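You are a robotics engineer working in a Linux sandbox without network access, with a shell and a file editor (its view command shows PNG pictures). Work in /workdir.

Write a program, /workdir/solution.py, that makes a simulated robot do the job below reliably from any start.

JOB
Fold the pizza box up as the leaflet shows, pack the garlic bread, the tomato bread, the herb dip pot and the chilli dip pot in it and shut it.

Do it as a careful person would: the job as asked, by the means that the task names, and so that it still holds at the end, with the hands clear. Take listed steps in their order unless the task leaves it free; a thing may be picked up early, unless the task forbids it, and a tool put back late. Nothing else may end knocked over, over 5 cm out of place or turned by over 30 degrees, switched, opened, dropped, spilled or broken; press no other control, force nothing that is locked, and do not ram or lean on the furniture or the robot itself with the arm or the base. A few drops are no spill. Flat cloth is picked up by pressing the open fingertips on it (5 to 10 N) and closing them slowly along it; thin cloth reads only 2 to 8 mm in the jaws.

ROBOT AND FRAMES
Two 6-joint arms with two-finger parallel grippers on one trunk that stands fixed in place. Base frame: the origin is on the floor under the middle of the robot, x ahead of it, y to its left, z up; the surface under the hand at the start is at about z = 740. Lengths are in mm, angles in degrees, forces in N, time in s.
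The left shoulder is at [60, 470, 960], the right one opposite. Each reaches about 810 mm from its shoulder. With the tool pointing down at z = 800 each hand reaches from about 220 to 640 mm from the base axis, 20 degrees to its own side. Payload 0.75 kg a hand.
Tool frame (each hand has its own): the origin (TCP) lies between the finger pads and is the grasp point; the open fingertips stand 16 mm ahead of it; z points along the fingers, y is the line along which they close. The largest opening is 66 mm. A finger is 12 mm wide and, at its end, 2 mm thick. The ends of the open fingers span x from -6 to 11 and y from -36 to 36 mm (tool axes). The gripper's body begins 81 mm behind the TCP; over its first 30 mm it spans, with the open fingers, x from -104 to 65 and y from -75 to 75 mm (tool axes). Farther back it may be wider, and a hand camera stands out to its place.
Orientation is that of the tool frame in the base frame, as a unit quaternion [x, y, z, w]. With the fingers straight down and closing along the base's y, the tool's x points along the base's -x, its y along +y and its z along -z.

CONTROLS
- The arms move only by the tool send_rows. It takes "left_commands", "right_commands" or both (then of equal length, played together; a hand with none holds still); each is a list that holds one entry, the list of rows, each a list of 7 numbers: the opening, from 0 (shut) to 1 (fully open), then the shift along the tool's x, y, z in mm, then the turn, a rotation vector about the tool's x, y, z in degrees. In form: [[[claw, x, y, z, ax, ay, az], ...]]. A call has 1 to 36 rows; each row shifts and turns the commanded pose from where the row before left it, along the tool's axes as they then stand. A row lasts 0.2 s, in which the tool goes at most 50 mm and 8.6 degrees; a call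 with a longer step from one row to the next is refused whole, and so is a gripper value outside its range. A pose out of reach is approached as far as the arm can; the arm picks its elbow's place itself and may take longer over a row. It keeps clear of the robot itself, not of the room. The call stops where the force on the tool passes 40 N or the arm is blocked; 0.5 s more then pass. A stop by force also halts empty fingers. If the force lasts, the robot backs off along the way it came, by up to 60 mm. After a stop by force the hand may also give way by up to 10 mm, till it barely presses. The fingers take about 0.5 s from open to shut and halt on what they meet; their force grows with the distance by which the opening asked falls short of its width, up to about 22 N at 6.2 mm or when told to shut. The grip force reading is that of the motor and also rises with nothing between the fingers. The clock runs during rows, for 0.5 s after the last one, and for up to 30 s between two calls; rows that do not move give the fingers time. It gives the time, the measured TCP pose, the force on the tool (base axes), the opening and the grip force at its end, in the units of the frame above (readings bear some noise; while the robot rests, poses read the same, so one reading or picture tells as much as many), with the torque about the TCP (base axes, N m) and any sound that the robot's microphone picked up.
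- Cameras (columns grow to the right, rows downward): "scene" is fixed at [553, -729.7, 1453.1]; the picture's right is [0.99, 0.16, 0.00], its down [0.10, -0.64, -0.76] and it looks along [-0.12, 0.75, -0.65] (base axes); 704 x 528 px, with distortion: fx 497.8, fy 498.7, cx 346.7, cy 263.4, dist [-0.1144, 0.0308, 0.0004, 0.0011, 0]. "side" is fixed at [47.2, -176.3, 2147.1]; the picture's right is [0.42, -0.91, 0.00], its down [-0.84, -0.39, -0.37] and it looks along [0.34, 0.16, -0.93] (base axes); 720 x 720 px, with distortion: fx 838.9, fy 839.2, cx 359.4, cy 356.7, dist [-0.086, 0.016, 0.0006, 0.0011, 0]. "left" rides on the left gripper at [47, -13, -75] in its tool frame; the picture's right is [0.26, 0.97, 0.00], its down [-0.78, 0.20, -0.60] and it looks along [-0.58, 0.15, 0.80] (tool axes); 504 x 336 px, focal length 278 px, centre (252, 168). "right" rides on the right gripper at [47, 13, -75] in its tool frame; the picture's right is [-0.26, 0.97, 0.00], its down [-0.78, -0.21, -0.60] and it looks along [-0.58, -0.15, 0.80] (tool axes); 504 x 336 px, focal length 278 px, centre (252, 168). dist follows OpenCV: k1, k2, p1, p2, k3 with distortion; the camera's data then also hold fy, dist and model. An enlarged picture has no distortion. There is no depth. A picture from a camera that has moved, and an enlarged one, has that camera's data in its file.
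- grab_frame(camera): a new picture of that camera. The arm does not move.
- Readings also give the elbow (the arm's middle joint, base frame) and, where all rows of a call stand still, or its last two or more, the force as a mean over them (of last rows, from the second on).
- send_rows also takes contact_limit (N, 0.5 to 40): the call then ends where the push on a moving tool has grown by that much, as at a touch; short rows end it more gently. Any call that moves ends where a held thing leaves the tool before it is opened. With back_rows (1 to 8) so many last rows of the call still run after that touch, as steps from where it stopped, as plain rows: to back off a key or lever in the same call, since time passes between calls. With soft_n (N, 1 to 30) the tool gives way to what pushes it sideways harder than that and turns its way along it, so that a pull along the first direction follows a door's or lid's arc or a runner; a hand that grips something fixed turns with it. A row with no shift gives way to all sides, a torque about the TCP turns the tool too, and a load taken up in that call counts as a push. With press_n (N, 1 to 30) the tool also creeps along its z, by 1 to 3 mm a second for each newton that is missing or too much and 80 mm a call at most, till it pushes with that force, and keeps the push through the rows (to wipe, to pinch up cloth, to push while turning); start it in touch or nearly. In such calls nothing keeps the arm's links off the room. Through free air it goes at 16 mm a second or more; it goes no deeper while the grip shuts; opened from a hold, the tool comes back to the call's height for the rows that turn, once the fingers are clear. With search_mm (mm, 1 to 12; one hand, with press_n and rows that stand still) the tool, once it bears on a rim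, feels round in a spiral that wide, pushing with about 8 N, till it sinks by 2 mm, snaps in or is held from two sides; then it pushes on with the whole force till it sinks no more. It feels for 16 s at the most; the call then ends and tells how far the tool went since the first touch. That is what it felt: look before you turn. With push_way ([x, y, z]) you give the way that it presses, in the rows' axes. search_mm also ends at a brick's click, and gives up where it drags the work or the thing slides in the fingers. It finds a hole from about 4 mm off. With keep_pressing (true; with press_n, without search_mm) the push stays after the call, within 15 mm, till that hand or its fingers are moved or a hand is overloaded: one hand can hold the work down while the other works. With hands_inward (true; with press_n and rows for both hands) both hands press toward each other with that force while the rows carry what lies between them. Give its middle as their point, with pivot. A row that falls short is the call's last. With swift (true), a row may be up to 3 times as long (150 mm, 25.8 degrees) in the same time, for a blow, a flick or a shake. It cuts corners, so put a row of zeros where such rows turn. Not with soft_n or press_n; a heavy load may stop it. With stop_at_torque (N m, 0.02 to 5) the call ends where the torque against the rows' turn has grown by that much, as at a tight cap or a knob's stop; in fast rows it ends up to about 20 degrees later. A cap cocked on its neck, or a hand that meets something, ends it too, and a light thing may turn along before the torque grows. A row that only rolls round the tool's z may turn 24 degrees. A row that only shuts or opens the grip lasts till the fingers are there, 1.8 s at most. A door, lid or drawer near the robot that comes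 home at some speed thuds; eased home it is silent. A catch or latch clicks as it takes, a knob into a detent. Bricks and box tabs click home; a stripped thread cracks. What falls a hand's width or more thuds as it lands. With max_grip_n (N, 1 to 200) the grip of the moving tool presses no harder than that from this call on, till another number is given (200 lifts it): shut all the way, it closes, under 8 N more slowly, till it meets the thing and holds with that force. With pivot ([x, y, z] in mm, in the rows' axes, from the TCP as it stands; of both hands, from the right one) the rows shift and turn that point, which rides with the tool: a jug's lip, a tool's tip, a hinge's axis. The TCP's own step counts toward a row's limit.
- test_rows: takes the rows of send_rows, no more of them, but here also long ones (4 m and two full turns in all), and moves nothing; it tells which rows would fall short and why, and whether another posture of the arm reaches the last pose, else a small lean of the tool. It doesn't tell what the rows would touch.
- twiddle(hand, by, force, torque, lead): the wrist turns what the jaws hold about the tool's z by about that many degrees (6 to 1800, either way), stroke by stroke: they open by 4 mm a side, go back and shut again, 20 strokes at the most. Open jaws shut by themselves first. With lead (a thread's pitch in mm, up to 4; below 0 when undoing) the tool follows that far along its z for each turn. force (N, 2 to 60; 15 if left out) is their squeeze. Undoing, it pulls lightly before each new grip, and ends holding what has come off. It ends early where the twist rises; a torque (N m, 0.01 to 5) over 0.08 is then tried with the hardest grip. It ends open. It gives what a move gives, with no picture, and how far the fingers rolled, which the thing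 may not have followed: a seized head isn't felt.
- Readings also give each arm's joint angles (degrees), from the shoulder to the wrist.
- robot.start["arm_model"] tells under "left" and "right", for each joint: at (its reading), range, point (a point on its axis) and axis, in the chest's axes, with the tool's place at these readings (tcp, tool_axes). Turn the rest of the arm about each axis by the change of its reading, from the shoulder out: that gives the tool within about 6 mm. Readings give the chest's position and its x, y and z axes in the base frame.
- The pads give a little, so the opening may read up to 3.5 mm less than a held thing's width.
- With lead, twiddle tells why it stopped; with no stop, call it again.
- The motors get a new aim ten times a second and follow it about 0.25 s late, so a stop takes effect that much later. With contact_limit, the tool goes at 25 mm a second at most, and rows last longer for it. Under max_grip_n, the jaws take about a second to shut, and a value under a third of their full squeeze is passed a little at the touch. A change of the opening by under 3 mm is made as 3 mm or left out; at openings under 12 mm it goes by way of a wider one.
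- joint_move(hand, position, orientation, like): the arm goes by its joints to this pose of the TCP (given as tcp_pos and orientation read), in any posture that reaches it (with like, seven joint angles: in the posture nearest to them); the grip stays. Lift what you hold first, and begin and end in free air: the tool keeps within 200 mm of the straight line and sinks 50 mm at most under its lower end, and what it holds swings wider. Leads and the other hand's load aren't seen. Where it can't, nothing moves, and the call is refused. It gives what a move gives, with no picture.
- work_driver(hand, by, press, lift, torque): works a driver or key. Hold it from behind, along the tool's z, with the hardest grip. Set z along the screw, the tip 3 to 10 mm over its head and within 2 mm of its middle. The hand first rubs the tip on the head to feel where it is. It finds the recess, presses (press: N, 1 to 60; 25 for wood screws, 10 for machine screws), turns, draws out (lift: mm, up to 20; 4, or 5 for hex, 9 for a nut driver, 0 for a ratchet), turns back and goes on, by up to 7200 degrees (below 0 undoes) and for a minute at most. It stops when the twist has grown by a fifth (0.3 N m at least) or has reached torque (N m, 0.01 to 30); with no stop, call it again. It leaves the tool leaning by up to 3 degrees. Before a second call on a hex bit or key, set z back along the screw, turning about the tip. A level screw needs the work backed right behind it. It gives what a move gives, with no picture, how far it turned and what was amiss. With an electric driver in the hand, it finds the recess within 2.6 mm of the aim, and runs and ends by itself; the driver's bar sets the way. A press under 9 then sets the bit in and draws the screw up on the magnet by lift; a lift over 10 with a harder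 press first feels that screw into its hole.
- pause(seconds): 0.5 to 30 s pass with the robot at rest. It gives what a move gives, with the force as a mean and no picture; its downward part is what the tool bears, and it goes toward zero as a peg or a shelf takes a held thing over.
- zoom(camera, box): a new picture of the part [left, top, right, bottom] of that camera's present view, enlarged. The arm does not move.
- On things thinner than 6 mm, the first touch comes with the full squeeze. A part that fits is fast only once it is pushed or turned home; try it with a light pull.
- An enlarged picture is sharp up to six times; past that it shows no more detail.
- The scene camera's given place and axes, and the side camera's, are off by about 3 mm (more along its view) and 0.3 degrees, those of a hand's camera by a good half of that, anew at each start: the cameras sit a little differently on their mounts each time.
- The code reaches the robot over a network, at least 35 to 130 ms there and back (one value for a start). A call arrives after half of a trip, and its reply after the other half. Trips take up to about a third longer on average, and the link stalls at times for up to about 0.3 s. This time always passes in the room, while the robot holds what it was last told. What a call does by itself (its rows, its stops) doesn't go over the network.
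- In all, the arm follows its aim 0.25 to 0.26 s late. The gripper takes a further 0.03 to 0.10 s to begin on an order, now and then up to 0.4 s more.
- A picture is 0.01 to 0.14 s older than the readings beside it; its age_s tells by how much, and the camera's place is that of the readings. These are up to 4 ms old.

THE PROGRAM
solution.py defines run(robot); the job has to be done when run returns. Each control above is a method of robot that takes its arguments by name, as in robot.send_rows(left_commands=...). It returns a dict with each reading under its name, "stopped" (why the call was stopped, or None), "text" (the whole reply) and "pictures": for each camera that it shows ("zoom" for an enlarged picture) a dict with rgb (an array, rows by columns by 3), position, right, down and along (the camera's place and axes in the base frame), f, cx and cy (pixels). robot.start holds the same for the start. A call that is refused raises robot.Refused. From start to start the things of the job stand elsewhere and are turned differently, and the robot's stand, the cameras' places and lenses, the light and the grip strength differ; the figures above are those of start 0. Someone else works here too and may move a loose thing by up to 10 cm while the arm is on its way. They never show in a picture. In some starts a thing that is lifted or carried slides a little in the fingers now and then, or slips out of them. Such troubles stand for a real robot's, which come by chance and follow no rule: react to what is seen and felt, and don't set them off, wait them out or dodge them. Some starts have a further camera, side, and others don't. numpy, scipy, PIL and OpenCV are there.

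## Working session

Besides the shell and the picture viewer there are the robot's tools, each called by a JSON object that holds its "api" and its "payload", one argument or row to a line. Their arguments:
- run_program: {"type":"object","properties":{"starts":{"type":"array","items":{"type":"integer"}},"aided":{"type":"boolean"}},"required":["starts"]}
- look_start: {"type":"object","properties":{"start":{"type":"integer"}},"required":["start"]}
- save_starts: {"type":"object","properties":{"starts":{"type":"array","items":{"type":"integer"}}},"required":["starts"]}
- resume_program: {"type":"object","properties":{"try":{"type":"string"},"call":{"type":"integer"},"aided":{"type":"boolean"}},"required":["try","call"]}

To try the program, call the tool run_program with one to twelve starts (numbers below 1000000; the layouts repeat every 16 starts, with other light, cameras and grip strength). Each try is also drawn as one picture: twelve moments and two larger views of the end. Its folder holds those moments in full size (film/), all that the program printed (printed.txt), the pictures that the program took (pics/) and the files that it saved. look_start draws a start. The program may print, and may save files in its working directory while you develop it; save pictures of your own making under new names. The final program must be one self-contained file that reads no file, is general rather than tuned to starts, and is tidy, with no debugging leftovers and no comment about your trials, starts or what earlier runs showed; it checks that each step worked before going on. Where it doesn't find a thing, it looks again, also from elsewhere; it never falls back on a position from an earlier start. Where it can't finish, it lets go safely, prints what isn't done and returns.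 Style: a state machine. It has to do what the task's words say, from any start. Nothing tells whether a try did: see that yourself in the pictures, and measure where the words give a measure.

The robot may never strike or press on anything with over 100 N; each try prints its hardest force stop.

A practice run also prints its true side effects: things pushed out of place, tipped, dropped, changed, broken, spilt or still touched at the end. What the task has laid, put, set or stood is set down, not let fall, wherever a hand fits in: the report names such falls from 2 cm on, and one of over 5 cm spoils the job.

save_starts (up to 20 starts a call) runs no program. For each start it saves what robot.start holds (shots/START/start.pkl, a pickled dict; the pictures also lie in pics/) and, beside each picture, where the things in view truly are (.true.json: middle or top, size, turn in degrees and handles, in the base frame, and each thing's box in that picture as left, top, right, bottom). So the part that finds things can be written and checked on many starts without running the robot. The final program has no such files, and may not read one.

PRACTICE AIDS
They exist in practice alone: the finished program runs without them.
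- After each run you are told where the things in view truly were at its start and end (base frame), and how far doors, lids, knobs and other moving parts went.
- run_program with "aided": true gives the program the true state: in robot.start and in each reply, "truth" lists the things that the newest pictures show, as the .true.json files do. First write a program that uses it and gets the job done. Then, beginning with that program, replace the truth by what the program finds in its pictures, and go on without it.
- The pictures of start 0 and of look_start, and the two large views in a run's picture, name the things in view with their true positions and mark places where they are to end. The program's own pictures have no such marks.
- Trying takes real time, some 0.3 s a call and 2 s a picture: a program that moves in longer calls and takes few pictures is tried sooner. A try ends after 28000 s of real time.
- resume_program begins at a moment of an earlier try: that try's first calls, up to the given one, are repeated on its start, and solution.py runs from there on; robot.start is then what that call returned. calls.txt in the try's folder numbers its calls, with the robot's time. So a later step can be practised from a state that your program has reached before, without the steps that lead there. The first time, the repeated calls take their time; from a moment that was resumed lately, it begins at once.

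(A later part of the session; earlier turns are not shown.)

```bash
cd /workdir && cat src/d_room.py src/e_arm.py
```

```text
# ------------------------------------------------------ the things to be packed

# Length, width and height, and the place in the box.
THINGS = {"garlic bread": (vec(89, 48, 20), (35, 28)), "tomato bread": (vec(89, 48, 20), (-35, 28)),
          "herb dip pot": (vec(53, 53, 22), (35, -49)), "chilli dip pot": (vec(53, 53, 22), (-35, -49))}


class Thing(namedtuple("Thing", "name x y yaw score")):
    """A bread or a pot where it was seen. A bread's length lies along `yaw`."""

    @property
    def is_bread(self):
        return "bread" in self.name

    @property
    def p(self):
        return vec(self.x, self.y, TABLE)

    def ring(self, z, scale=1.0):
        a = np.linspace(0, 2 * math.pi, 28, endpoint=False)
        round_ = np.column_stack([np.cos(a), np.sin(a), 0 * a])
        shape = np.sign(round_) * np.abs(round_)**(0.75 if self.is_bread else 1) * THINGS[self.name][0] / 2
        return self.p + z * Z + scale * shape @ rz(math.radians(self.yaw)).T


def strange(view, box):
    """Up to 1 where a picture shows something that is neither table nor card, -1 on those, 0 on the robot."""
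    chroma = np.log((view.smooth[..., ::2] + 8) / (view.smooth[..., 1:2] + 8))
    coloured = np.maximum(view.card, (chroma < -0.12).all(-1))
    pale = np.clip((view.smooth.min(-1) - 130) / 60, 0, 1)
    result = np.maximum(coloured, 0.7 * pale) * (1 - view.table) - view.table
    on_box = cv2.dilate(view.mask(box.polygons()), np.ones((5, 5))) > 0
    if (on_box & (view.card > 0.5)).sum() > 200:
        plain = on_box & (view.card > 0.5)
        off = chroma - np.median(chroma[plain], 0)
        deeper, other = off @ [0.8, -0.6], off @ [0.6, 0.8]
        lit = view.light > np.median(view.light[plain]) - 0.25
        odd = np.maximum(np.maximum(np.abs(other) / 0.09, -deeper / 0.18), deeper / np.where(lit, 0.16, 0.4))
        result = np.where(on_box, np.clip(3 * (odd - 1), -1, 1) * (1 - view.table) * (1 - view.hidden), result)
    return result.astype(np.float32)


def search_thing(views, box, name, around, reach, taken):
    """The best match for a thing's shape within `reach` of a place, other than the things `taken`."""
    mm, n = 3.0, int(reach / 3) + 24
    corner, shape = around[:2] - n * mm, (2 * n + 1, 2 * n + 1)
    maps = [strange(view, box) for view in views]
    tops = np.array([view.from_above(m, corner, shape, mm, TABLE + 20) for view, m in zip(views, maps)])
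    evidence = (tops.sum(0) / np.maximum(np.abs(tops).sum(0), 0.7)).astype(np.float32)
    places = corner + mm * np.indices(shape).transpose(1, 2, 0)
    allowed = np.linalg.norm(places - around[:2], axis=-1) <= reach
    for other in taken:
        allowed &= np.linalg.norm(places - other.p[:2], axis=-1) > 42
    best = Thing(name, *around[:2], 0, -1)
    for yaw in range(0, 180, 10) if best.is_bread else [0]:
        inner = np.zeros((47, 47), np.uint8)
        cv2.fillPoly(inner, [np.round(Thing(name, 0, 0, yaw, 0).ring(0)[:, 1::-1] / mm + 23).astype(np.int32)], 1)
        rim = cv2.dilate(inner, cv2.getStructuringElement(cv2.MORPH_ELLIPSE, (11, 11))) - inner
        kernel = (inner / inner.sum() - rim / rim.sum()).astype(np.float32) / 2
        score = np.where(allowed, cv2.filter2D(evidence, -1, kernel, borderType=cv2.BORDER_CONSTANT), -1)
        at = np.unravel_index(np.argmax(score), shape)
        if score[at] > best.score:
            best = Thing(name, *places[at], yaw, score[at])

    def covered(x):
        thing, total = best._replace(x=x[0], y=x[1], yaw=x[2]), 0
        body = np.r_[thing.ring(THINGS[name][0][2], 0.97), thing.ring(2, 0.97 if thing.is_bread else 0.82)]
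        for view, m in zip(views, maps):
            if view.depth(body).min() > 20:
                mask = np.zeros(m.shape, np.uint8)
                cv2.fillConvexPoly(mask, cv2.convexHull(((view.project(body) - 0.5) * 16).astype(np.int32)), 1, shift=4)
                total += m[mask > 0].sum()
        return total - 0.5 * ((x - best[1:4])**2).sum()

    return Thing(name, *climb(covered, vec(*best[1:4]), [X, Y, 2 * Z][:2 + best.is_bread], 4, 0.5), best.score)


def redness(views, thing):
    """How much more red than green the top of a thing looks."""
    values = []
    for view in views:
        q = view.project(np.concatenate([thing.ring(20, scale) for scale in (0.3, 0.55, 0.8)]))
        red, green = (sample(view.smooth[..., c], q) + 8 for c in (0, 1))
        values += np.log(red / green)[(sample(view.hidden, q, 0, 1) == 0) & (sample(view.table, q) < 0.5)].tolist()
    return np.mean(values) if values else 0.0


# ------------------------------------------------------------------ the room

class Room:
    """What stands in the hands' way. A place is free once the table has been seen through it."""

    CORNER, SHAPE, CELL = vec(100, -700, TABLE), (80, 140, 42), 10.0

    def __init__(self):
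        self.x, self.y, self.z = self.CORNER[:, None, None, None] + self.CELL * np.indices(self.SHAPE)
        self.free = np.zeros(self.SHAPE, bool)
        self.blue = np.zeros(self.SHAPE[:2], bool)
        self.things = {}
        self.edge = None
        self.set_solid((self.x > 590 + 0.35 * (self.z - TABLE)) | (self.y < -340))

    def set_solid(self, solid):
        """Only at the back of the table does anything stand as high as the hands travel."""
        solid = solid & ((self.z < TABLE + 160) | (self.x > 570))
        robot = (self.x < 185) & (self.z < 905)
        self.distance = distance_transform_edt(~(solid | robot)) * self.CELL - self.CELL / 2

    def carve(self, view, box):
        through = cv2.erode(np.maximum(view.table, view.card * view.mask(box.polygons())), np.ones((3, 3)))
        self.blue |= view.from_above(view.table, self.CORNER, self.SHAPE[:2], self.CELL, TABLE) > 0.9
        for k, z in enumerate(self.z[0, 0]):
            if z < view.p[2] - 30:
                self.free[..., k] |= view.from_above(through, self.CORNER, self.SHAPE[:2], self.CELL, z) > 0.9

    def build(self):
        """What is not free and stands on the table is solid. It may lean away from the robot."""
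        rows = self.blue.sum(0) > 8
        self.edge = np.percentile(self.x[self.blue.argmax(0), 0, 0][rows], 25) - self.CELL / 2
        floor = ~self.free[..., 0] & (self.x[..., 0] > self.edge + 25)
        for thing in self.things.values():
            floor &= np.hypot(self.x[..., 0] - thing.x, self.y[..., 0] - thing.y) > THINGS[thing.name][0][0] / 2 + 28
        solid = np.zeros(self.SHAPE, bool)
        solid[..., 0] = cv2.morphologyEx(floor.astype(np.uint8), cv2.MORPH_OPEN, np.ones((3, 3)))
        for k in range(1, self.SHAPE[2]):
            solid[..., k] = ~self.free[..., k] & (solid[..., k - 1] | np.roll(solid[..., k - 1], k % 2, 0))
        self.set_solid(solid)

    def clearance(self, P, radii=0.0, but=None):
        """The least distance of some balls from what stands in the room, but for one of the things."""
        least = (map_coordinates(self.distance, ((P - self.CORNER) / self.CELL).T, order=1, mode="nearest") - radii).min()
        for thing in self.things.values():
            if thing.name != but and np.abs(P - thing.p).max(1).min() < 130:
                least = min(least, (cdist(P, thing.ring(12, 0.8)).min(1) - radii).min() - 8)
        return least


# ---------------------------------------------------------------------- arms

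OPEN = 66.0
TIP = vec(3, 0, 14)
NO_PUSH = np.zeros(3)
# A station: place, axes, opening, push, and the longest step and the fewest rows on the way there.
At = namedtuple("At", "p R gap push step rows", defaults=(None, None, None, None, None, 1))
FINGER_EDGES = np.array([
    [(7.2, -33.5, 18.53), (-3.77, -33.5, 19.04), Y], [(8.81, 33.5, 14.93), (-1.34, 33.5, 14.91), -Y],
    [(-3.94, -33.6, 16.75), (-9.79, -35, -5.29), Y], [(-1.85, 33.6, 13.43), (-8.19, 35, -6.59), -Y],
    [(5.89, -35.5, 21.54), (11.73, -42, -1.56), X], [(9.28, 34, 13.21), (16.03, 38, -11.88), X]])
# The hand as balls (place from the fingertips, radius): first the shut fingers, then the body.
HAND_BALLS = np.array([(0, s * y, z, r) for s in (1, -1) for y, z, r in ((2, -4, 5), (4, -20, 9), (7, -42, 15), (9, -68, 22))]
                      + [(2, -55, -104, 24), (2, 0, -104, 25), (2, 55, -104, 24), (47, 0, -100, 27),
                         (-50, 0, -135, 27), (-97, 0, -135, 29), (0, 0, -150, 35), (0, 0, -205, 40)], float)
FINGERS = 8
RADII = np.r_[HAND_BALLS[:, 3], [36] * 5]


class Arm:
    """One arm. Its poses are those of the point midway between the fingertips, as they truly stand."""

    def __init__(self, rig, name):
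        self.rig, self.name = rig, name
        self.side = 1 if name == "left" else -1
        self.shoulder = vec(*rig.reading["chest position"]) + rig.reading["arm_model"][name]["point"][1]
        self.error = np.zeros(len(ERROR_SPREAD))
        self.mount = np.zeros(3)
        self.aim = self.lead = self.joints()
        self.sent = self.read_pose()
        self.heading, self.trim = np.zeros(6), np.zeros(6)
        self.gap, self.push = OPEN, NO_PUSH

    def read(self, what):
        return np.array(self.rig.reading[f"{self.name}_{what}"], float)

    def width(self):
        return float(self.read("gripper_width"))

    def read_pose(self):
        return self.read("tcp_pos"), Rotation.from_quat(self.read("orientation")).as_matrix()

    def joints(self):
        rough = np.radians(np.delete(self.read("joint angles"), 2)) * MIRROR[self.name]
        fine = inverse(self.shoulder, *self.read_pose(), rough)
        return fine if fine is not None and np.abs(fine - rough).max() < 0.02 else rough

    def pose_at(self, q):
        p, R = forward(self.shoulder, q, self.error)
        return p + R @ TIP, R

    def pose(self):
        return self.pose_at(self.joints())

    def aimed(self):
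        return self.pose_at(self.aim)

    def balls(self, q, gap):
        """The middles of the balls that stand for hand and forearm."""
        elbow, wrist, tcp, R, _ = links(self.shoulder, q, self.error)
        hand = HAND_BALLS[:, :3] + TIP
        hand[:FINGERS, 1] += np.sign(hand[:FINGERS, 1]) * gap / 2
        return np.r_[tcp + hand @ R.T, wrist + np.outer([0.2, 0.4, 0.6, 0.8, 1], elbow - wrist)]

    def solve(self, p, R, like=None, rounds=3):
        """The joint readings at which the fingertips stand at a pose, or None if there are none."""
        offsets = np.radians(self.error[:6])
        q = vec(0, 0, 0, 0, 1, 0) if like is None else like
        tcp, flange = p - R @ TIP, R @ from_rotvec(self.error[18:]).T
        for i in range(rounds):
            tcp = tcp + p - self.pose_at(q)[0] if i else tcp
            q = inverse(self.shoulder, tcp, flange, q + offsets)
            if q is None:
                return None
            q = q - offsets
        return q if np.all(q > LOW + 0.03) and np.all(q < HIGH - 0.03) else None

    def command_for(self, q, push=NO_PUSH):
        """The pose to ask for so that the joints come to q in spite of weight and friction."""
        give = give_way(self.shoulder, q, push)
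        lead = q + give
        self.heading = np.where(np.abs(lead - self.lead) > 2e-4, np.sign(lead - self.lead), self.heading)
        self.heading[1:3] = np.where(np.abs(give) > 0.003, np.sign(give), self.heading)[1:3]
        self.aim, self.lead, self.push = q, lead, push
        sag, friction = sag_and_friction(self.shoulder, q)
        return forward(self.shoulder, lead - sag + friction * self.heading + self.trim)

    def rows_to(self, q, gap, push):
        p, R = self.command_for(q, push)
        p0, R0 = self.sent
        w = rotvec(R0.T @ R)
        n = int(max(np.linalg.norm(p - p0) / 49, np.linalg.norm(w) / 8.5)) + 1
        self.sent, self.gap = (p, R), gap
        return [[float(np.clip(gap / OPEN, 0, 1)), *((R0 @ from_rotvec(w * i / n)).T @ (p - p0) / n).tolist(),
                 *(w / n).tolist()] for i in range(n)]

    def line(self, way, step=25, start=None):
        """Joint readings, openings and pushes along straight lines through a list of stations."""
        (q, gap, push), path = start or (self.aim, self.gap, self.push), []
        p0, R0 = self.pose_at(q)
        for station in way:
            p, R, end_gap, end_push = (old if new is None else new for old, new in zip((p0, R0, gap, push), station))
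            w = rotvec(R0.T @ R)
            n = int(max(np.linalg.norm(p - p0) / (station.step or step), np.linalg.norm(w) / 6,
                        np.linalg.norm(end_push - push) / 8, station.rows - 1)) + 1
            for t in np.arange(1, n + 1) / n:
                q = self.solve(p0 + t * (p - p0), R0 @ from_rotvec(t * w), q)
                if q is None:
                    raise Trouble(f"the {self.name} arm cannot reach {np.round(p)}")
                path.append((q, gap + t * (end_gap - gap), push + t * (end_push - push)))
            p0, R0, gap, push = p, R, end_gap, end_push
        return path

    def sweep(self, start, q, gap, pace=1.0):
        """The same along a straight line in the joints."""
        poses = [self.pose_at(start + t * (q - start)) for t in np.linspace(0, 1, 9)]
        length = sum(max(np.linalg.norm(b[0] - a[0]) / 36, np.linalg.norm(rotvec(a[1].T @ b[1])) / 7)
                     for a, b in zip(poses, poses[1:]))
        n = int(length / pace) + 2
        return [(start + t * (q - start), gap, NO_PUSH) for t in np.arange(1, n + 1) / n]

    def move(self, *way, step=25, **options):
        self.rig.play({self: self.line(way, step)}, **options)

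    def grip(self, gap, rows=1, **options):
        self.rig.play({self: [(self.aim, gap, self.push)] * rows}, **options)

    def leave(self, gap=None, up=60, **options):
        """Stops pushing, sets the opening and goes straight up."""
        self.move(At(gap=gap, push=NO_PUSH, rows=3), At(self.aimed()[0] + up * Z), **options)

    def settle(self, within=0.8):
        """Takes out what is left between the aim and the readings. The hand must be free."""
        for _ in range(3):
            miss = self.aim - self.joints()
            if np.linalg.norm(self.pose()[0] - self.aimed()[0]) < within:
                break
            matters = np.abs(miss) > np.radians([0.04, 0.04, 0.06, 0.12, 0.12, 0.5])
            self.heading = np.where(matters, np.sign(miss), self.heading)
            self.trim = np.clip(self.trim + 0.8 * miss * matters, -0.012, 0.012)
            self.grip(self.gap)

    def resync(self):
        """After a stop the commanded pose is not known: sets it anew where the hand stands."""
        self.aim = self.lead = self.joints()
        self.heading, self.trim = np.zeros(6), np.zeros(6)
        self.sent = p, R = self.command_for(self.aim)
        try:
            self.rig.call("joint_move", hand=self.name, position=p.tolist(),
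                          orientation=Rotation.from_matrix(R).as_quat().tolist(),
                          like=np.insert(np.degrees(self.aim * MIRROR[self.name]), 2, 0).tolist())
        except self.rig.robot.Refused:
            self.sent = self.read_pose()

    def shot(self):
        """A picture from the hand's camera, with the camera's place in the tool's frame, and the joints."""
        view = View(self.rig.call("grab_frame", camera=self.name)["pictures"][self.name])
        p, R = self.read_pose()
        view.doubt = vec(0.4, 0.4, 1.2)
        return view.placed(R.T @ (view.p - p), R.T @ view.R), self.joints()

    def in_room(self, view, q):
        p, R = forward(self.shoulder, q, self.error)
        return view.placed(p + R @ (view.p + self.mount), R @ view.R)

    def view(self):
        return self.in_room(*self.shot())

    def find_mount(self, views):
        """Measures where the camera sits from the outline of the open fingers in its pictures."""
        mirror = vec(1, self.side, 1)
        t = np.linspace(0.12, 0.88, 10)[:, None]
        P = np.concatenate([a + t * (b - a) for a, b, _ in FINGER_EDGES]) * mirror
        along = np.repeat([unit(b - a) for a, b, _ in FINGER_EDGES], len(t), 0) * mirror
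        out = np.repeat(FINGER_EDGES[:, 2], len(t), 0) * mirror
        bright = np.percentile([v.rgb.max(-1) for v in views], 70, axis=0).astype(np.float32)
        dark = -cv2.GaussianBlur(bright, (0, 0), 0.7)
        view = views[0].placed(np.mean([v.p for v in views], 0), views[0].R)
        x = np.zeros(3)
        for reach in (18, 10, 5, 3):
            q, n = view.placed(view.p + x, view.R).normals(P, along, out)
            offset, found = steepest(*falls(dark, np.zeros(dark.shape), q, n, reach), 15)
            hits = q + offset[:, None] * n
            for _ in range(4):
                r, J = jacobian(lambda x: ((view.placed(view.p + x, view.R).project(P) - hits) * n).sum(1), x)
                w = found / (1 + (4 * r / reach)**2)
                x = x - np.linalg.solve(J.T @ (J * w[:, None]) + 0.05 * np.eye(3), J.T @ (w * r))
        self.mount = x

    def calibrate(self, shots, blank):
        """Fits the arm's build errors to pictures of the flat blank. Returns how many pictures agree."""
        self.find_mount([view for view, _ in shots])
        for reaches, spread in (((45, 32, 22, 14, 8, 5, 3), (12, 5)), ((20, 12, 6, 3), (8, 2.5)), ((6, 3, 3), (6, 1.5))):
            sightings = []
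            for view, q in shots:
                tcp, R = forward(self.shoulder, q, self.error)
                x, information, count = fit_camera(self.in_room(view, q), blank, tcp, reaches, spread)
                if count > 28:
                    doubt = np.linalg.inv(information + 1e-4 * np.eye(6)) + np.diag(np.repeat([0.35, 0.1], 3)**2)
                    weight = np.linalg.cholesky(np.linalg.inv(doubt)).T
                    sightings.append((q, tcp + x[:3], from_rotvec(x[3:]) @ R, weight))
            if not sightings:
                return 0

            def misfit(e):
                poses = [forward(self.shoulder, q, e) for q, *_ in sightings]
                return np.concatenate([weight @ np.r_[p - tcp, rotvec(R @ seen.T)]
                                       for (p, R), (_, tcp, seen, weight) in zip(poses, sightings)] + [e / ERROR_SPREAD])

            fit = least_squares(misfit, self.error, loss="soft_l1", max_nfev=25)
            self.error = fit.x
        misses = np.linalg.norm(fit.fun[:6 * len(sightings)].reshape(-1, 6), axis=1)
        DEBUG(self.name, "calib", misses, self.error, self.mount)
        return int((misses < 5).sum())


def fit_camera(view, box, about, reaches, spread):
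    """Shifts and turns a camera about a point till the box's outline fits its picture.

    Returns the correction, its information matrix and how many edge points fit."""
    x, prior = np.zeros(6), np.diag(1 / np.repeat(spread, 3)**2)
    for reach in reaches:
        seen = view.moved(x, about)
        edges = box.edges(seen)
        offset, found = find_edges(seen, edges, reach)
        found &= edges.outer
        P, n, hits = edges.P[found], edges.n[found], (edges.q + offset[:, None] * edges.n)[found]
        for _ in range(4):
            r, J = jacobian(lambda x: ((view.moved(x, about).project(P) - hits) * n).sum(1), x)
            w = 1 / (1 + (6 * r / reach)**2)**2 / (0.17 * reach)**2
            information = J.T @ (J * w[:, None])
            x = x - np.linalg.solve(information + prior, J.T @ (w * r) + prior @ x)
    return x, information, int((np.abs(r) < 0.8).sum())


class Rig:
    """The robot: its newest readings and its two arms."""

    def __init__(self, robot):
        self.robot, self.reading = robot, robot.start
        self.clicks = 0
        self.left, self.right = self.arms = [Arm(self, name) for name in HANDS]

    def call(self, control, **arguments):
        reply = getattr(self.robot, control)(**arguments)
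        if "left_tcp_pos" in reply:
            self.reading = reply
        self.clicks += sum(line.count("click") for line in reply["text"].split("\n") if line.startswith("heard"))
        return reply

    def wait(self, seconds):
        self.call("pause", seconds=seconds)

    def play(self, paths, **options):
        """Plays joint paths of one arm or both."""
        rows = {arm: [] for arm in paths}
        for i in range(max(map(len, paths.values()))):
            parts = {arm: arm.rows_to(*path[min(i, len(path) - 1)]) for arm, path in paths.items()}
            for arm, part in parts.items():
                rows[arm] += part + [[part[-1][0]] + [0.0] * 6] * (max(map(len, parts.values())) - len(part))
        for i in range(0, max(map(len, rows.values())), 36):
            commands = {f"{arm.name}_commands": [r[i:i + 36]] for arm, r in rows.items()}
            stopped = self.call("send_rows", **commands, **options)["stopped"]
            if stopped:
                for arm in self.arms:
                    arm.gap = arm.gap if arm.gap == 0 else arm.width()
                    arm.resync()
                raise Stopped(stopped)
```

```bash
cd /workdir && cat src/f_work.py
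```

```text
# ------------------------------------------------- planning, looking and holding

# A move that one arm may make in several postures. `options` lists (cost, posture), `way(posture, box)`
# gives its stations in the room, and the balls from index `shun` on have to keep clear of the box.
Move = namedtuple("Move", "arm options way shun but", defaults=(FINGERS, None))
Choice = namedtuple("Choice", "score room posture")
Hold = namedtuple("Hold", "hand spot gap force options")
NO_CHOICE = Choice(-np.inf, -1, None)
TOUCHING = len(RADII) - 1
# The share of the way by which dragged card stays behind the fingers.
SLIP = 0.12


def across(out, leans=(0, 8, 16, 24, 32)):
    """Postures that close along `out`, with the wrist leaning to either side."""
    return [(0.6 * abs(lean), turn(out, lean) @ axes(s * cross(out, Z)))
            for s in (1, -1) for lean in sorted({*leans, *(-x for x in leans)})]


def on_box(arm, options, way, shun=FINGERS):
    """A move whose stations are given in the box's frame."""
    return Move(arm, options, lambda posture, box: box.place(way(posture)), shun)


def corner_lift(R):
    """How much higher than its lowest corner the middle of a leaning fingertip is."""
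    return 5.5 * abs(R[2, 0]) * Z


HOLDS = {
    "lid's end": Hold("right", vec(0, -300, 3), 50, 20, [(0.3 * lean + 6 * (s > 0), axes(s * Y, -lean * Y))
                                                         for s in (1, -1) for lean in (10, 20, 30)]),
    "front": Hold("left", vec(0, 170, 3), 50, 20, [(0, axes(s * Y, 15 * Y)) for s in (1, -1)]),
    "floor from behind": Hold("right", vec(0, -55, 2), 12, 18, [(0.3 * t, turn(Y, -t) @ axes(-Y, -lean * Y))
                                                                for lean in (25, 32, 39) for t in (0, 10, 20)]),
    "floor from the front": Hold("left", vec(0, -60, 3.5), 0, 20, [(c, turn(X, -38) @ R) for c, R in across(Y, (0, 8))]),
    "lid": Hold("left", vec(0, -155, 0), 10, 18, [(0.3 * abs(lean - 40), axes(-Y, lean * Y)) for lean in (35, 40, 45)]),
}


class Worker:
    """What the robot knows of box and room, and the moves that all steps of the job share."""

    def __init__(self, robot):
        self.rig = Rig(robot)
        self.left, self.right = self.rig.arms
        self.scene = View(robot.start["pictures"]["scene"])
        self.room = Room()
        self.box = None
        self.unsure = {}
        self.holding = None
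        self.locked = False

    def other(self, arm):
        return self.right if arm is self.left else self.left

    def go(self, arm, *way, **options):
        arm.move(*self.box.place(way), **options)

    # Planning

    def obstacles(self, arm, box, with_other=True):
        other = self.other(arm)
        return None if box is None else box.surface(), other.balls(other.aim, other.gap) if with_other else None

    def clearance(self, arm, q, gap, obstacles, shun=0, but=None):
        """The least distance of an arm from table, room, box and other arm."""
        balls, (surface, others) = arm.balls(q, gap), obstacles
        least = min(self.room.clearance(balls, RADII, but), (balls[:, 2] - RADII - TABLE)[FINGERS:].min())
        if surface is not None:
            least = min(least, (cdist(balls[shun:], surface).min(1) - RADII[shun:]).min())
        if others is not None:
            least = min(least, (cdist(balls, others) - RADII - RADII[:, None]).min())
        return least

    def choose(self, move, box, with_other=True):
        """The posture that leaves the most room, in the joints and around the arm, for its cost."""
        best, obstacles = NO_CHOICE, self.obstacles(move.arm, box, with_other)
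        for cost, posture in sorted(move.options, key=lambda option: option[0]):
            q, room = None, 22
            for station in move.way(posture, box):
                if room <= max(best.score + cost, 0):
                    break
                q = move.arm.solve(station.p, station.R, q, rounds=2)
                if q is None:
                    room = -1
                    break
                room = min(room, np.degrees(min((q - LOW).min(), (HIGH - q).min(), q[4] - 0.09, 0.8 * (q[2] - 0.4))))
                gap = OPEN if station.gap is None else station.gap
                room = min(room, self.clearance(move.arm, q, gap, obstacles, move.shun, move.but) + 3)
            if room > max(best.score + cost, 0):
                best = Choice(room - cost, room, posture)
        return best

    def posture_for(self, move):
        choice = self.choose(move, self.box)
        if choice is NO_CHOICE:
            raise Trouble(f"the {move.arm.name} arm has no room for its move")
        DEBUG(*(["   posture", move.arm.name, round(choice.room), round(choice.room - choice.score)] if choice.room < 12 else []))
        return choice.posture

    def swing(self, arm, goal, lowest=85):
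        """Goes up, across and down to a station in the room, high enough to clear everything."""
        obstacles, best = self.obstacles(arm, self.box), (np.inf, None, None)
        gap = arm.gap if goal.gap is None else goal.gap
        for via, height in [(via, height) for via in (False, True) for height in range(lowest, 300, 45)]:
            ends = [self.above(arm, *arm.aimed(), height, arm.aim), self.above(arm, goal.p, goal.R, height, None)]
            if ends[0] is None or ends[1] is None:
                continue
            stops = [ends[0][1], *([self.home_joints(arm)] if via else []), ends[1][1]]
            way = stops[:1] + [q for a, b in zip(stops, stops[1:]) for q, _, _ in arm.sweep(a, b, gap, 1.3)]
            rooms = vec(*(min(self.clearance(arm, q, gap, obstacles), arm.pose_at(q)[0][2] - TABLE - 25) for q in way))
            steps = np.arange(len(way))
            lack = (np.minimum(np.minimum(rooms[0] + 3 * steps, rooms[-1] + 3 * steps[::-1]), 14) - rooms).max()
            if lack < best[0]:
                best = (lack, ends[0][0], stops)
            if lack < 1:
                break
        lack, top, stops = best
        DEBUG(*(["   swing", arm.name, "lacks", lack] if lack > 4 else []))
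        if lack > 17:
            raise Trouble(f"the {arm.name} arm has no free way to {np.round(goal.p)}")
        path = arm.line([At(top, push=NO_PUSH)])
        for a, b in zip([path[-1][0], *stops[1:]], stops[1:]):
            path += arm.sweep(a, b, gap)
        arm.trim = np.zeros(6)
        self.rig.play({arm: path + arm.line([At(goal.p)], start=path[-1])})

    @staticmethod
    def above(arm, p, R, height, like):
        """A place that the arm can reach at that height, over p if it can, and its joints there."""
        p = vec(p[0], p[1], max(p[2], TABLE + height))
        for back in range(0, 61, 12):
            place = p + back * unit((arm.shoulder - p) * [1, 1, 0])
            q = arm.solve(place, R, like)
            if q is not None and (q[2] > 0.35 or like is not None):
                return place, q
        return None

    @staticmethod
    def home_joints(arm):
        return arm.solve(vec(310, 440 * arm.side, TABLE + 260), axes(X))

    def park(self, arm):
        if np.abs(arm.aim - self.home_joints(arm)).max() > 0.05:
            self.swing(arm, At(*arm.pose_at(self.home_joints(arm)), OPEN), 130)

    def arrange(self, moves, inset):
        """Moves the box, if need be, to where the moves can be made, `inset` from the table's edge or more."""
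        def rate(box):
            choices = []
            for move in moves:
                choices.append(self.choose(move, box, with_other=False))
                if choices[-1] is NO_CHOICE:
                    break
            spare = min(self.room.clearance(box.surface()), 40)
            return (min(spare / 2, *(min(c.room, c.score / 2 + 2) for c in choices)),
                    spare / 4 + sum(min(c.room, 14) - 0.3 * (c.room - c.score) for c in choices))

        nearest = self.room.edge + inset
        for attempt in range(3):
            here = self.box
            room, score = rate(here) if here.origin[0] > nearest - 6 and abs(here.yaw) < 7 else (-1, -np.inf)
            if room > (5 if attempt == 0 else 2):
                return
            places = [here.at(x, y, 0) for x in max(nearest + 4, 375) + vec(0, 20, 45) for y in range(50, 250, 15)]
            rated = [(rate(box)[1] - 0.02 * np.linalg.norm(box.origin - here.origin), box)
                     for box in places if self.can_slide(box)]
            gain, goal = max(rated + [(score + 3, here)], key=lambda pair: pair[0])
            if gain == -np.inf:
                raise NoRoom("there is no place for the box that suits the next move")
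            if goal is here:
                return
            self.slide_box(goal)

    def can_slide(self, goal):
        """Whether the box, on its way there, keeps clear of what else is on the table."""
        rooms = [self.room.clearance(Box(self.box.state + t * (goal.state - self.box.state)).surface())
                 for t in (0, 0.33, 0.67, 1)]
        return min(rooms[1:3]) > min(rooms[0] - 2, 5) and rooms[3] > 8

    def slide_box(self, goal):
        """Takes the locked box along by its front wall. Before that it is dragged, by both hands if it has to turn."""
        DEBUG("slide", self.box.state[:3], "to", goal.state[:3])
        spots = {self.left: vec(0, 93, 27) if self.locked else vec(0, 30, CARD)}
        if not self.locked and abs(self.box.yaw - goal.yaw) > 4:
            spots[self.right] = vec(0, -250, CARD)
        self.release()
        self.park(self.right)
        ways, beyond = {}, Box(goal.state + (0 if self.locked else SLIP) * (goal.state - self.box.state))
        for arm, spot in spots.items():
            def way(R, box):
                return [b.place([At(spot + corner_lift(R), R, 30 if self.locked else 50)])[0] for b in (box, beyond)]

            R = self.hover(Move(arm, across(Y) if self.locked else across(X) + across(Y), way))
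            ways[arm] = start, end = way(R, self.box)
            if self.locked:
                arm.move(start)
                self.pinch(arm, "the front wall", 5)
            else:
                arm.move(At(start.p + 6 * Z), start._replace(step=3), At(push=-10 * Z))
        rows = 6 + int(max(np.linalg.norm(end.p - start.p) for start, end in ways.values()) / 7)
        self.rig.play({arm: arm.line([At(end.p, end.R, push=arm.push + (2 if self.locked else 5) * unit(end.p - start.p),
                                         rows=rows), At(rows=2)]) for arm, (start, end) in ways.items()})
        self.box = goal
        for arm, (start, _) in ways.items():
            arm.leave(start.gap)
        self.park(self.right)
        self.inspect(self.left, 25)

    # Looking

    def look(self, arm, leeway=4):
        """Brings the box up to date from a picture of a hand's camera."""
        seen = track([arm.view()], self.box, leeway, self.unsure)
        DEBUG_LOOK(self, arm, seen, leeway)
        if seen.count / max(seen.share, 0.01) < 15 and leeway < 10:
            return
        if seen.share < 0.6:
            raise Trouble("the box does not look as expected")
        self.box, self.unsure = seen.box, {}

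    def face(self, arm, target, heading, distance=290):
        """Brings a hand's camera to look down at a place in the room, along a level heading if it can."""
        def way(posture, box):
            spin, lean, farther = posture
            R = axes(turn(Z, spin) @ heading, lean * unit((arm.shoulder - target) * [1, 1, 0]))
            sight = R @ unit(vec(-0.5, 0.1 * arm.side, 0.85))
            return [At(target - (distance + farther) * sight + R @ vec(-44, 13 * arm.side, 89), R, OPEN)]

        move = Move(arm, [(abs(spin) / 5 + lean / 3 + farther / 10, (spin, lean, farther)) for lean in (0, 15, 30)
                          for spin in (0, 25, -25, 50, -50, 90, -90) for farther in (0, 60, 120)], way, 0)
        self.swing(arm, way(self.posture_for(move), self.box)[0])

    def inspect(self, arm, leeway=10, target=None):
        """Looks at the box from its own end of the table."""
        target = target or ((0, 80, 10) if arm is self.left else (0, -240, 10))
        self.face(arm, self.box.P(*target), -arm.side * self.box.V, 290 if arm is self.left else 320)
        self.look(arm, leeway)

    def scene_view(self):
        view = View(self.rig.call("grab_frame", camera="scene")["pictures"]["scene"])
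        view.doubt = vec(3, 3, 3)
        return view.placed(self.scene.p, self.scene.R)

    def find_box_again(self):
        """Looks for the box with both hands and the scene camera, doubting the creases last worked on."""
        self.park(self.left)
        self.park(self.right)
        views = [self.scene_view()]
        for arm, v in ((self.left, 40), (self.right, -150)):
            self.face(arm, self.box.P(0, v, 0), -arm.side * self.box.V, 400)
            views.append(arm.view())
            self.park(arm)
        doubted = {name: (angle, max(spread, 15)) for name, (angle, spread) in self.unsure.items()}
        seen = track(views, self.box, 25, doubted)
        if seen.share < 0.8:
            doubted = {**{name: (self.box[name], 15) for name in NAMES if self.box[name]}, **doubted}
            seen = max(seen, track(views, search_near(views, seen.box), 20, doubted), key=lambda s: s.count)
        DEBUG_LOOK(self, None, seen, 25, views)
        self.box, self.unsure = seen.box, {}

    # Holding and getting ready

    def pinch(self, arm, what, least=0.8, **options):
        arm.grip(0, max_grip_n=200, **options)
        DEBUG("   pinch", what, arm.width())
        if arm.width() < least:
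            raise Trouble(f"the {arm.name} hand has missed {what}")

    def hold_move(self, name):
        hold = HOLDS[name]
        return on_box(getattr(self.rig, hold.hand), hold.options, lambda R: [
            At(hold.spot + corner_lift(R) + up * Z, R, hold.gap) for up in (70, 0)])

    def hold(self, name):
        """Has one hand press a part of the box on the table."""
        self.release()
        move = self.hold_move(name)
        over, down = move.way(self.posture_for(move), self.box)
        self.swing(move.arm, over)
        self.holding = name
        move.arm.move(At(down.p + 5 * Z), down._replace(step=3), At(push=-HOLDS[name].force * Z))
        if name == "lid":
            self.box, self.unsure["base"] = self.box.folded({"back wall": 0, "lid": 0}), (6, 8)

    def release(self):
        if self.holding:
            name, self.holding = self.holding, None
            if name == "lid":
                self.box = self.box.folded({"base": 0})
                self.unsure.pop("base", None)
                self.unsure.update({"back wall": (15, 12), "lid": (-2, 6)})
            getattr(self.rig, HOLDS[name].hand).leave(up=75)

    def hover(self, move, up=60):
        """Chooses a posture, goes over the move's first station and looks. Returns the posture."""
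        posture = self.posture_for(move)
        first = move.way(posture, self.box)[0]
        self.swing(move.arm, first._replace(p=first.p + up * Z, gap=OPEN))
        self.look(move.arm, 10 if self.unsure else 4)
        first = move.way(posture, self.box)[0]
        move.arm.move(At(first.p + up * Z, first.R, first.gap))
        return posture

    def prepare(self, move, hold=None, inset=95, also=(), up=60):
        """Gets box and other hand ready for a move, and hovers over its first station."""
        self.arrange([move, *also] + ([self.hold_move(hold)] if hold else []), inset)
        if hold != self.holding or not hold:
            self.release()
            self.park(move.arm if hold else self.other(move.arm))
            if hold:
                self.hold(hold)
        return self.hover(move, up)

    def back_off(self):
        """After trouble: lets go of the box and draws both hands clear."""
        for arm in self.rig.arms:
            p, R = arm.aimed()
            if np.abs(arm.aim - self.home_joints(arm)).max() > 0.05:
                arm.move(At(gap=min(arm.width() + 16, OPEN), push=NO_PUSH, rows=3), max_grip_n=200)
                clear = self.above(arm, p - 45 * R[:, 2], R, 0, arm.aim)
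                if clear:
                    arm.move(At(clear[0]), step=10)
        self.release()
```

```bash
cd /workdir && cat src/g_fold.py
```

```text
# ------------------------------------------------------------------- folding

# Where on its crease each panel is worked, and how far it reaches from there.
CREASES = {"near wall": (vec(-91.5, 30, 1.5), 48), "far wall": (vec(91.5, 30, 1.5), 48),
           "near wing": (vec(-87.2, -262, 1.5), 39.8), "far wing": (vec(87.2, -262, 1.5), 39.8),
           "inner wall": (vec(0, 151.3, 1.5), 47.4), "flap": (vec(0, -327.5, 1.5), 38.3)}


def heading(angle, out=Y):
    """The way along a panel that has risen from `out` by an angle, and the way out of its outer face."""
    return out * cos(angle) + Z * sin(angle), out * sin(angle) - Z * cos(angle)


def on_inner_wall(wall, slope, r, off):
    """A point r along the inner wall and `off` outside it, given the slopes of front wall and inner wall."""
    along, outside = heading(slope)
    return vec(0, 96.3, 1.5) + 47.7 * heading(wall)[0] + 7 * heading((wall + slope) / 2)[0] + r * along + off * outside


def on_lid(wall, lid, s, off=0):
    """A point s along the lid and `off` outside it, given the angles of back wall and lid."""
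    along, outside = heading(wall + lid, -Y)
    return vec(0, -96.5, 1.5) + 48 * heading(wall, -Y)[0] + s * along + off * outside


class Folder(Worker):
    """The ways of folding card."""

    def pry(self, arm, name, hold=None):
        """Lifts a flat panel a little: one finger presses behind its crease, the other levers its edge up."""
        (crease, length), out = CREASES[name], PANELS[name][1]

        def lever(R, roll, width):
            T = turn(cross(out, Z), roll)
            return At(crease + (length - 61.5) * out + 1.5 * Z + corner_lift(R) + T @ out * width / 2, T @ R)

        R = self.prepare(on_box(arm, across(out), lambda R: [lever(R, -2.6, OPEN), lever(R, 22, 58), lever(R, 44, 40)]), hold)
        start = lever(R, -2.6, OPEN)
        self.go(arm, At(start.p + 6 * Z))
        arm.settle()
        self.go(arm, start._replace(step=4), At(push=-22 * Z))
        self.unsure[name] = (20, 10)
        roll = 0
        with suppress(Stopped):
            arm.grip(0, max_grip_n=12)
            for roll in (2, 8, 18, 30, 44):
                self.go(arm, lever(R, roll, arm.width()))
                DEBUG_W(arm)
                if arm.width() < 30:
                    break
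        DEBUG_W(arm, True)
        arm.gap = arm.width() + 2
        self.go(arm, lever(R, roll, OPEN)._replace(gap=OPEN, push=-5 * Z, rows=5), max_grip_n=200)
        p = arm.aimed()[0] + 12 * self.box.B @ out
        arm.move(At(push=NO_PUSH), At(p + 20 * Z), At(p + 60 * Z))

    def bend(self, arm, name, past, seconds, rest, hold=None, deepest=26):
        """Pinches a raised panel, stands it up and rolls it `past` the upright for some seconds."""
        (crease, length), out = CREASES[name], PANELS[name][1]

        def pinched(R, angle, roll=0):
            along, outside = heading(angle, out)
            depth = min(deepest, length * sin(max(self.box[name], 14)) - 4.5)
            width = (depth * cos(angle) + CARD) / sin(angle)
            T = turn(cross(out, Z), roll)
            p = length * along + 1.5 * outside - out * width / 2 - depth * Z
            return At(crease + T @ p, T @ R, min(width + 22, OPEN))

        def way(R):
            return [pinched(R, max(self.box[name], 14))] + [pinched(R, 90, roll) for roll in (0, past / 2, past)]

        R = self.prepare(on_box(arm, across(out), way), hold)
        self.go(arm, way(R)[0])
        arm.settle(1.5)
        self.unsure[name] = (rest, 14)
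        arm.grip(0, max_grip_n=200)
        rising = [pinched(R, angle) for angle in np.linspace(max(self.box[name], 14), 90, 8)[1:]]
        rolling = [pinched(R, 90, roll) for roll in np.linspace(0, past, 2 + past // 7)]
        self.go(arm, *(s._replace(gap=0, push=-3 * Z) for s in rising + rolling))
        DEBUG_W(arm, True)
        if seconds:
            self.rig.wait(seconds)
        self.go(arm, *(s._replace(gap=0) for s in rolling[-2::-1]))
        arm.leave(40)

    def press_over(self, arm, name, end, hold):
        """Presses a panel that stands about half way over on to its parent, so that it rests a little past upright."""
        (crease, length), out = CREASES[name], PANELS[name][1]

        def pressing(R, angle, share=1.0):
            along, outside = heading(angle, out)
            return At(crease + (length - 9) * along + 2.5 * outside - 25.5 * out, R, 50, -share * max(angle - 80, 0) * 0.16 * outside)

        def behind(R):
            edge = length * cos(min(self.box[name], 80)) + 8
            return At(crease + (edge - 25.5) * out + max((length - 7) * sin(self.box[name]) - 7, 8) * Z, R, 50)

        R = self.prepare(on_box(arm, across(out), lambda R: [behind(R), pressing(R, 90), pressing(R, end)]), hold)
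        self.unsure[name] = (0.66 * end - 10, 12)
        self.go(arm, behind(R))
        self.go(arm, *(pressing(R, angle) for angle in np.linspace(80, end, 10)), step=6)
        DEBUG_MISS(self, arm)
        self.rig.wait(8)
        self.go(arm, *(pressing(R, angle, 0.5) for angle in np.linspace(end, 70, 8)[1:]))
        arm.leave()

    def ear_move(self, arm, name):
        """Pinching an ear from above and turning the hand about its crease."""
        out, ahead = SIDES[name.split()[0]] * X, PANELS[name][1]

        def turned(posture, angle, gap=None):
            flip, lean, tilt = posture
            T = turn(cross(out, ahead), angle)
            R = turn(Y, -tilt) @ turn(X, lean) @ T @ axes(flip * ahead)
            slack, inward = 6 + 30 * abs(R[2, 1]), T @ -out
            p = (91.5 + 28.5 * cos(self.box[PANELS[name][0]])) * out + 93.2 * ahead + 30 * Z + 44 * T @ ahead + inward * (slack - 3) / 4 + 16 * R[:, 2]
            return At(p, R, gap or slack, inward * angle / 100)

        options = [(0.6 * abs(lean) + tilt, (flip, lean * -arm.side, tilt))
                   for flip in (1, -1) for lean in (0, 8, 16, 24, 30, -10) for tilt in (0, 8)]
        return on_box(arm, options, lambda posture: [turned(posture, min(self.box[name], 0), 30)] + [
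            turned(posture, angle) for angle in (30, 60, 90, 120, 152)]), turned

    def turn_ear(self, arm, name, hold):
        move, turned = self.ear_move(arm, name)
        posture = self.prepare(move, hold, inset=72)
        start, wall = min(self.box[name], 90), PANELS[name][0]
        self.go(arm, turned(posture, start, 30)._replace(push=NO_PUSH))
        arm.settle(1.5)
        self.unsure.update({name: (88, 20), wall: (self.box[wall] - 3, 6)})
        self.go(arm, turned(posture, start)._replace(rows=2), *(turned(posture, a) for a in np.linspace(start, 152, 16)[1:]))
        self.rig.wait(7)
        self.go(arm, *(turned(posture, angle) for angle in np.linspace(152, 90, 5)[1:]))
        arm.leave(24)

    def lift_front(self):
        """Pinches the inner wall's edge and draws the front wall up by it."""
        arm = self.left

        def pinched(R, wall, slope, width):
            depth = on_inner_wall(*first(), 47.7, 1.5)[2] - 8
            return At(on_inner_wall(wall, slope, 47.7, 1.5) - Y * width / 2 - min(depth, 14) * Z, R, 0)

        def first():
            wall = self.box["front wall"]
            return wall, max(wall + self.box["wall top"] + self.box["inner wall"], 14)

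        def way(R):
            wall, slope = first()
            width = (min(on_inner_wall(wall, slope, 47.7, 1.5)[2] - 8, 14) * cos(slope) + CARD) / sin(slope)
            return [pinched(R, wall, slope, width)._replace(gap=min(width + 20, OPEN))] + [
                pinched(R, *stage) for stage in ((20, 45, 10), (45, 70, 6), (70, 90, 3), (88, 105, 3)) if stage[0] > wall]

        R = self.prepare(on_box(arm, across(Y), way), "floor from behind", 80, self.locking_moves())
        self.go(arm, way(R)[0])
        arm.settle(1.5)
        self.unsure.update({"front wall": (50, 15), "wall top": (9, 3), "inner wall": (15, 8)})
        arm.grip(0, max_grip_n=200)
        self.go(arm, *way(R)[1:], step=6)
        DEBUG_W(arm, True)
        self.rig.wait(5)
        self.go(arm, pinched(R, 65, 80, 3), step=8)
        arm.leave(OPEN, 40)

    def locking_moves(self):
        """The left hand squeezing the double wall, and the right one lying across its top."""
        def lying(posture):
            lean, spin = posture
            R = turn(Z, spin) @ axes(Y, -lean * Y)
            return [At(vec(-55, 102, 58) + away, R, 0) for away in (vec(0, -100, 62), 14 * Z, 0)]

        return [on_box(self.left, [(0, axes(X)), (5, axes(-X))], lambda R: [At(vec(0, 150, 90), R), At(vec(0, 90, 16), R)]),
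                on_box(self.right, [(abs(lean - 72) / 2 - spin / 3, (lean, spin)) for lean in (72, 67)
                                    for spin in (0, -12, -24)], lying, TOUCHING)]

    def roll_front(self):
        """Rolls the inner wall over the ears into the box and leaves the double wall squeezed."""
        arm, (squeezing, lying) = self.left, self.locking_moves()

        def pushing(R, wall, slope, gap=None, force=0, tilt=15, clear=0):
            if slope <= 105:
                tip = on_inner_wall(wall, slope, 47.7, 1.5) + vec(0, 9 + clear, -12)
            else:
                slack = 4 * max(sin(slope), 0) + 3 * np.clip((230 - slope) / 40, 0, 1)
                tip = on_inner_wall(wall, slope, 38, 2.5) + (slack + clear) * Y
            gap = gap or min(OPEN, (101 - tip[1]) / cos(tilt))
            return At(tip + heading(-tilt)[0] * gap / 2, turn(X, -tilt) @ R, gap, -force * heading(slope)[1])

        def way(R):
            wall = self.box["front wall"]
            slope = min(wall + self.box["wall top"] + self.box["inner wall"], 180)
            stages = [(65, 85, 50, 1), (75, 105, 50, 1), (84, 120, 60, 2), (87, 135, 66, 2), (88, 150, 66, 2),
                      (88, 165, 66, 3), (88, 180, 66, 4), (88, 195, 56, 4), (88, 210, None, 5), (88, 225, None, 5, 8),
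                      (89, 240, None, 5, 0)]
            return [pushing(R, wall, slope, 50 if slope < 105 else OPEN, clear=clear) for clear in (10, 0)] + [
                pushing(R, *stage) for stage in stages if stage[1] > slope + 3]

        R = self.prepare(on_box(arm, squeezing.options, way, TOUCHING), "floor from behind", 80, [lying], 50)
        self.unsure.update({"front wall": (80, 15), "wall top": (50, 25), "inner wall": (50, 25)})
        self.go(arm, way(R)[0])
        self.go(arm, *way(R)[1:], step=6)
        DEBUG_TELL(self, "rolled", arm)
        self.go(arm, At(vec(0, 92, 16), R, 0, NO_PUSH, rows=6), At(rows=3))
        DEBUG_TELL(self, "squeezed", arm)
        if not 4 < arm.width() < 13:
            raise Trouble("the inner wall has not gone in")

    def press_tabs_home(self):
        """With the double wall in the left hand, the right one presses on its top. Tells whether the tabs clicked."""
        left, right, lying = self.left, self.right, self.locking_moves()[1]
        clicks = self.rig.clicks
        left.grip(0, 3, max_grip_n=12)
        self.release()
        far, near, down = lying.way(self.posture_for(lying), self.box)
        right.move(At(right.aimed()[0] - 80 * self.box.V + 30 * Z))
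        self.swing(right, far)
        right.move(near)
        right.settle()
        right.move(down._replace(step=3), At(push=-16 * Z, rows=4))
        for force in (24, 32):
            if right.read("contact_force")[2] < 29:
                right.move(At(push=-force * Z, rows=3), At(rows=2))
        DEBUG_TELL(self, 'pressed', right)
        left.grip(0, 3, max_grip_n=200)
        left.grip(14, 4)
        DEBUG_TELL(self, 'opened', right)
        right.move(At(push=NO_PUSH), near, far)
        left.leave(50)
        self.unsure.update({"front wall": (88, 4), "wall top": (80, 6), "inner wall": (100, 20)})
        return self.rig.clicks > clicks

    def press_down(self, spot, out, gap, force, seconds, inset=80):
        """Presses on a place of the box with the tips of the left hand."""
        arm = self.left
        R = self.prepare(on_box(arm, across(out, (0, 8, 16)), lambda R: [At(spot + corner_lift(R), R, gap)]), inset=inset)
        self.go(arm, At(spot + corner_lift(R) + 12 * Z), At(spot + corner_lift(R), step=4), At(push=-force * Z, rows=3))
        DEBUG_MISS(self, arm)
        self.rig.wait(seconds)
        arm.leave()

    def lift_lid(self):
        """Takes the flap, draws back wall and lid upright, and lays them back for the work on wings and flap."""
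        arm = self.right

        def holding(R, wall, lid, pull=0):
            return At(on_lid(wall, lid, 183) + 28 * heading(60, -Y)[0], turn(X, 30) @ R, 0, pull * heading(wall + lid, -Y)[0])

        def way(R):
            edge = on_lid(0, 0, 183) + 38.3 * heading(max(self.box["flap"], 16), -Y)[0]
            return [At(edge + vec(0, 7, -8), turn(X, 20) @ R, 28)] + [
                holding(R, *stage) for stage in ((0, 0), (20, 3, 2), (40, 5, 5), (62, 8, 9), (82, 10, 12))]

        R = self.prepare(on_box(arm, across(Y, (0, 8, 16)), way, TOUCHING), "floor from the front")
        stations = way(R)
        self.go(arm, stations[0])
        arm.settle(1.5)
        self.unsure.update({"flap": (20, 15)})
        arm.grip(0, max_grip_n=200)
        self.go(arm, stations[1], step=6)
        self.pinch(arm, "the flap")
        self.unsure.update({"back wall": (20, 20), "lid": (0, 10)})
        self.go(arm, *stations[2:], step=12)
        DEBUG_SNAP(self, "lid up")
        self.pinch(arm, "the flap")
        self.go(arm, *(holding(R, *stage) for stage in ((62, 8, 4), (40, 5, 3), (20, 3, 3), (0, 0, 3))), step=12)
        arm.move(At(push=-5 * Z))
        self.unsure = {"flap": (25, 15)}
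        self.hold("lid")
        arm.leave(30)

    def prop_lid(self):
        """Lifts the lid by its near wing, so that it stays far enough off the table for a hand to get under it."""
        arm = self.right

        def holding(R, wall, lid, lean, pull=0):
            return At(on_lid(wall, lid, 130, -20) - 83 * X, turn(X, -lean) @ turn(Y, 8) @ R, 0,
                      pull * heading(wall + lid, -Y)[0])

        def way(R):
            wall = self.box["back wall"]
            return [holding(R, wall, self.box["lid"], -22)._replace(gap=30)] + [
                holding(R, *stage) for stage in ((22, 3, -15, 3), (40, 6, -8, 7), (58, 7, -4, 9)) if stage[0] > wall]

        R = self.prepare(on_box(arm, across(X, (0,)), way, TOUCHING), "floor from the front")
        self.go(arm, way(R)[0])
        self.pinch(arm, "the wing")
        self.go(arm, *way(R)[1:], step=10)
        self.unsure.update({"back wall": (24, 12), "lid": (0, 6)})
        self.rig.wait(8)
        self.go(arm, holding(R, 45, 4, -3), holding(R, 28, 1, -10), step=10)
        arm.leave(30)

    def closing_moves(self):
        """The right hand pushing the lid up and over from below, and the left one keeping the box in place."""
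        def pushing(wall, lid, s, lean, gap, force=0):
            return At(on_lid(wall, lid, s, 2.5) - heading(lean)[0] * gap / 2, turn(X, lean) @ axes(X), gap, force * Y)

        def under(_):
            wall = self.box["back wall"] + self.box["lid"] - 8
            stages = [(28, 4, 165, 68, 0), (45, 10, 150, 70, 0), (58, 15, 115, 72, 20), (68, 17, 80, 72, 50, 1),
                      (78, 18, 60, 72, 66, 3), (90, 18, 57, 72, 66, 5)]
            first = pushing(max(wall, 13), 0, 165, 66, 0)
            return [At(first.p + vec(0, -58, 60), turn(X, 55) @ axes(X), 0), At(first.p + vec(0, -50, 8), first.R, 0),
                    first] + [pushing(*stage) for stage in stages if stage[0] > wall + 5]

        def over(_):
            return [pushing(*stage) for stage in ((90, 38, 54, 62, 66, 6), (90, 55, 52, 50, 66, 6), (90, 66, 54, 42, 66, 3))]

        def stopping(R):
            return [At(vec(0, 93, 27), R, 28)] + [
                At(vec(0, 98.5, z) + heading(180 - lean)[0] * gap / 2, turn(X, -lean) @ R, gap, -force * Y)
                for lean, gap, z, force in ((0, 26, 32, 3), (20, 40, 34, 5), (40, 50, 36, 5), (60, 40, 36, 5), (60, 28, 36, 5))]

        return (on_box(self.left, across(Y, (0,)), stopping, TOUCHING),
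                on_box(self.right, [(0, None)], under, TOUCHING), on_box(self.right, [(0, None)], over, TOUCHING))

    def bring_lid_over(self):
        """Pushes the back wall up and the lid over till its wings have entered the box."""
        left, right, (stopping, under, over) = self.left, self.right, self.closing_moves()
        R = self.prepare(stopping, inset=100, also=(under, over))
        pinching, *stop = stopping.way(R, self.box)
        left.move(pinching)
        self.pinch(left, "the front wall", 5)
        left.move(At(push=-6 * Z))
        high, low, *rising = under.way(None, self.box)
        self.swing(right, high, 130)
        right.move(low)
        self.unsure.update({"back wall": (50, 25), "lid": (20, 20)})
        right.move(*rising, step=8)
        DEBUG_SNAP(self, "wall up")
        left.move(stop[0]._replace(rows=4), *stop[1:])
        for station in over.way(None, self.box):
            self.rig.play({right: right.line([station], 8), left: left.line([At(push=-station.push)])})
        away = At(stop[-1].p + 36 * self.box.V + 10 * Z, push=NO_PUSH)
        self.rig.play({right: right.line([At(push=NO_PUSH)]), left: left.line([away])})
        DEBUG_SNAP(self, "ajar")
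        self.unsure.update({"back wall": (89, 3), "lid": (60, 10)})

    def press_lid_shut(self):
        """Presses the lid down from above, so that its flap goes in behind the front wall."""
        arm = self.left

        def way(R):
            wall, lid = self.box["back wall"], self.box["lid"]
            slopes = np.linspace(wall + lid - 6, 180, 8)
            return [At(on_lid(wall, slope - wall, 140, 2) + corner_lift(R), R, 50, -np.interp(slope, [160, 180], [1, 5]) * Z)
                    for slope in slopes]

        R = self.hover(on_box(arm, [(abs(lean - 10) / 3, axes(s * Y, lean * Y)) for s in (1, -1) for lean in (0, 10, 20)],
                              way, TOUCHING), 40)
        self.unsure.update({"back wall": (88, 4), "lid": (85, 15)})
        self.go(arm, *way(R), step=5)
        DEBUG_MISS(self, arm)
        DEBUG_SNAP(self, "pressed")
        arm.move(At(push=-10 * Z, rows=3))
        DEBUG_MISS(self, arm)
        self.rig.wait(8)
        if np.abs(self.right.aim - self.home_joints(self.right)).max() > 0.05:
            self.right.move(At(self.right.aimed()[0] + self.box.B @ vec(0, -40, 40), push=NO_PUSH))
        arm.move(At(push=NO_PUSH, rows=3), At(arm.aimed()[0] + 90 * Z), step=8)
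```

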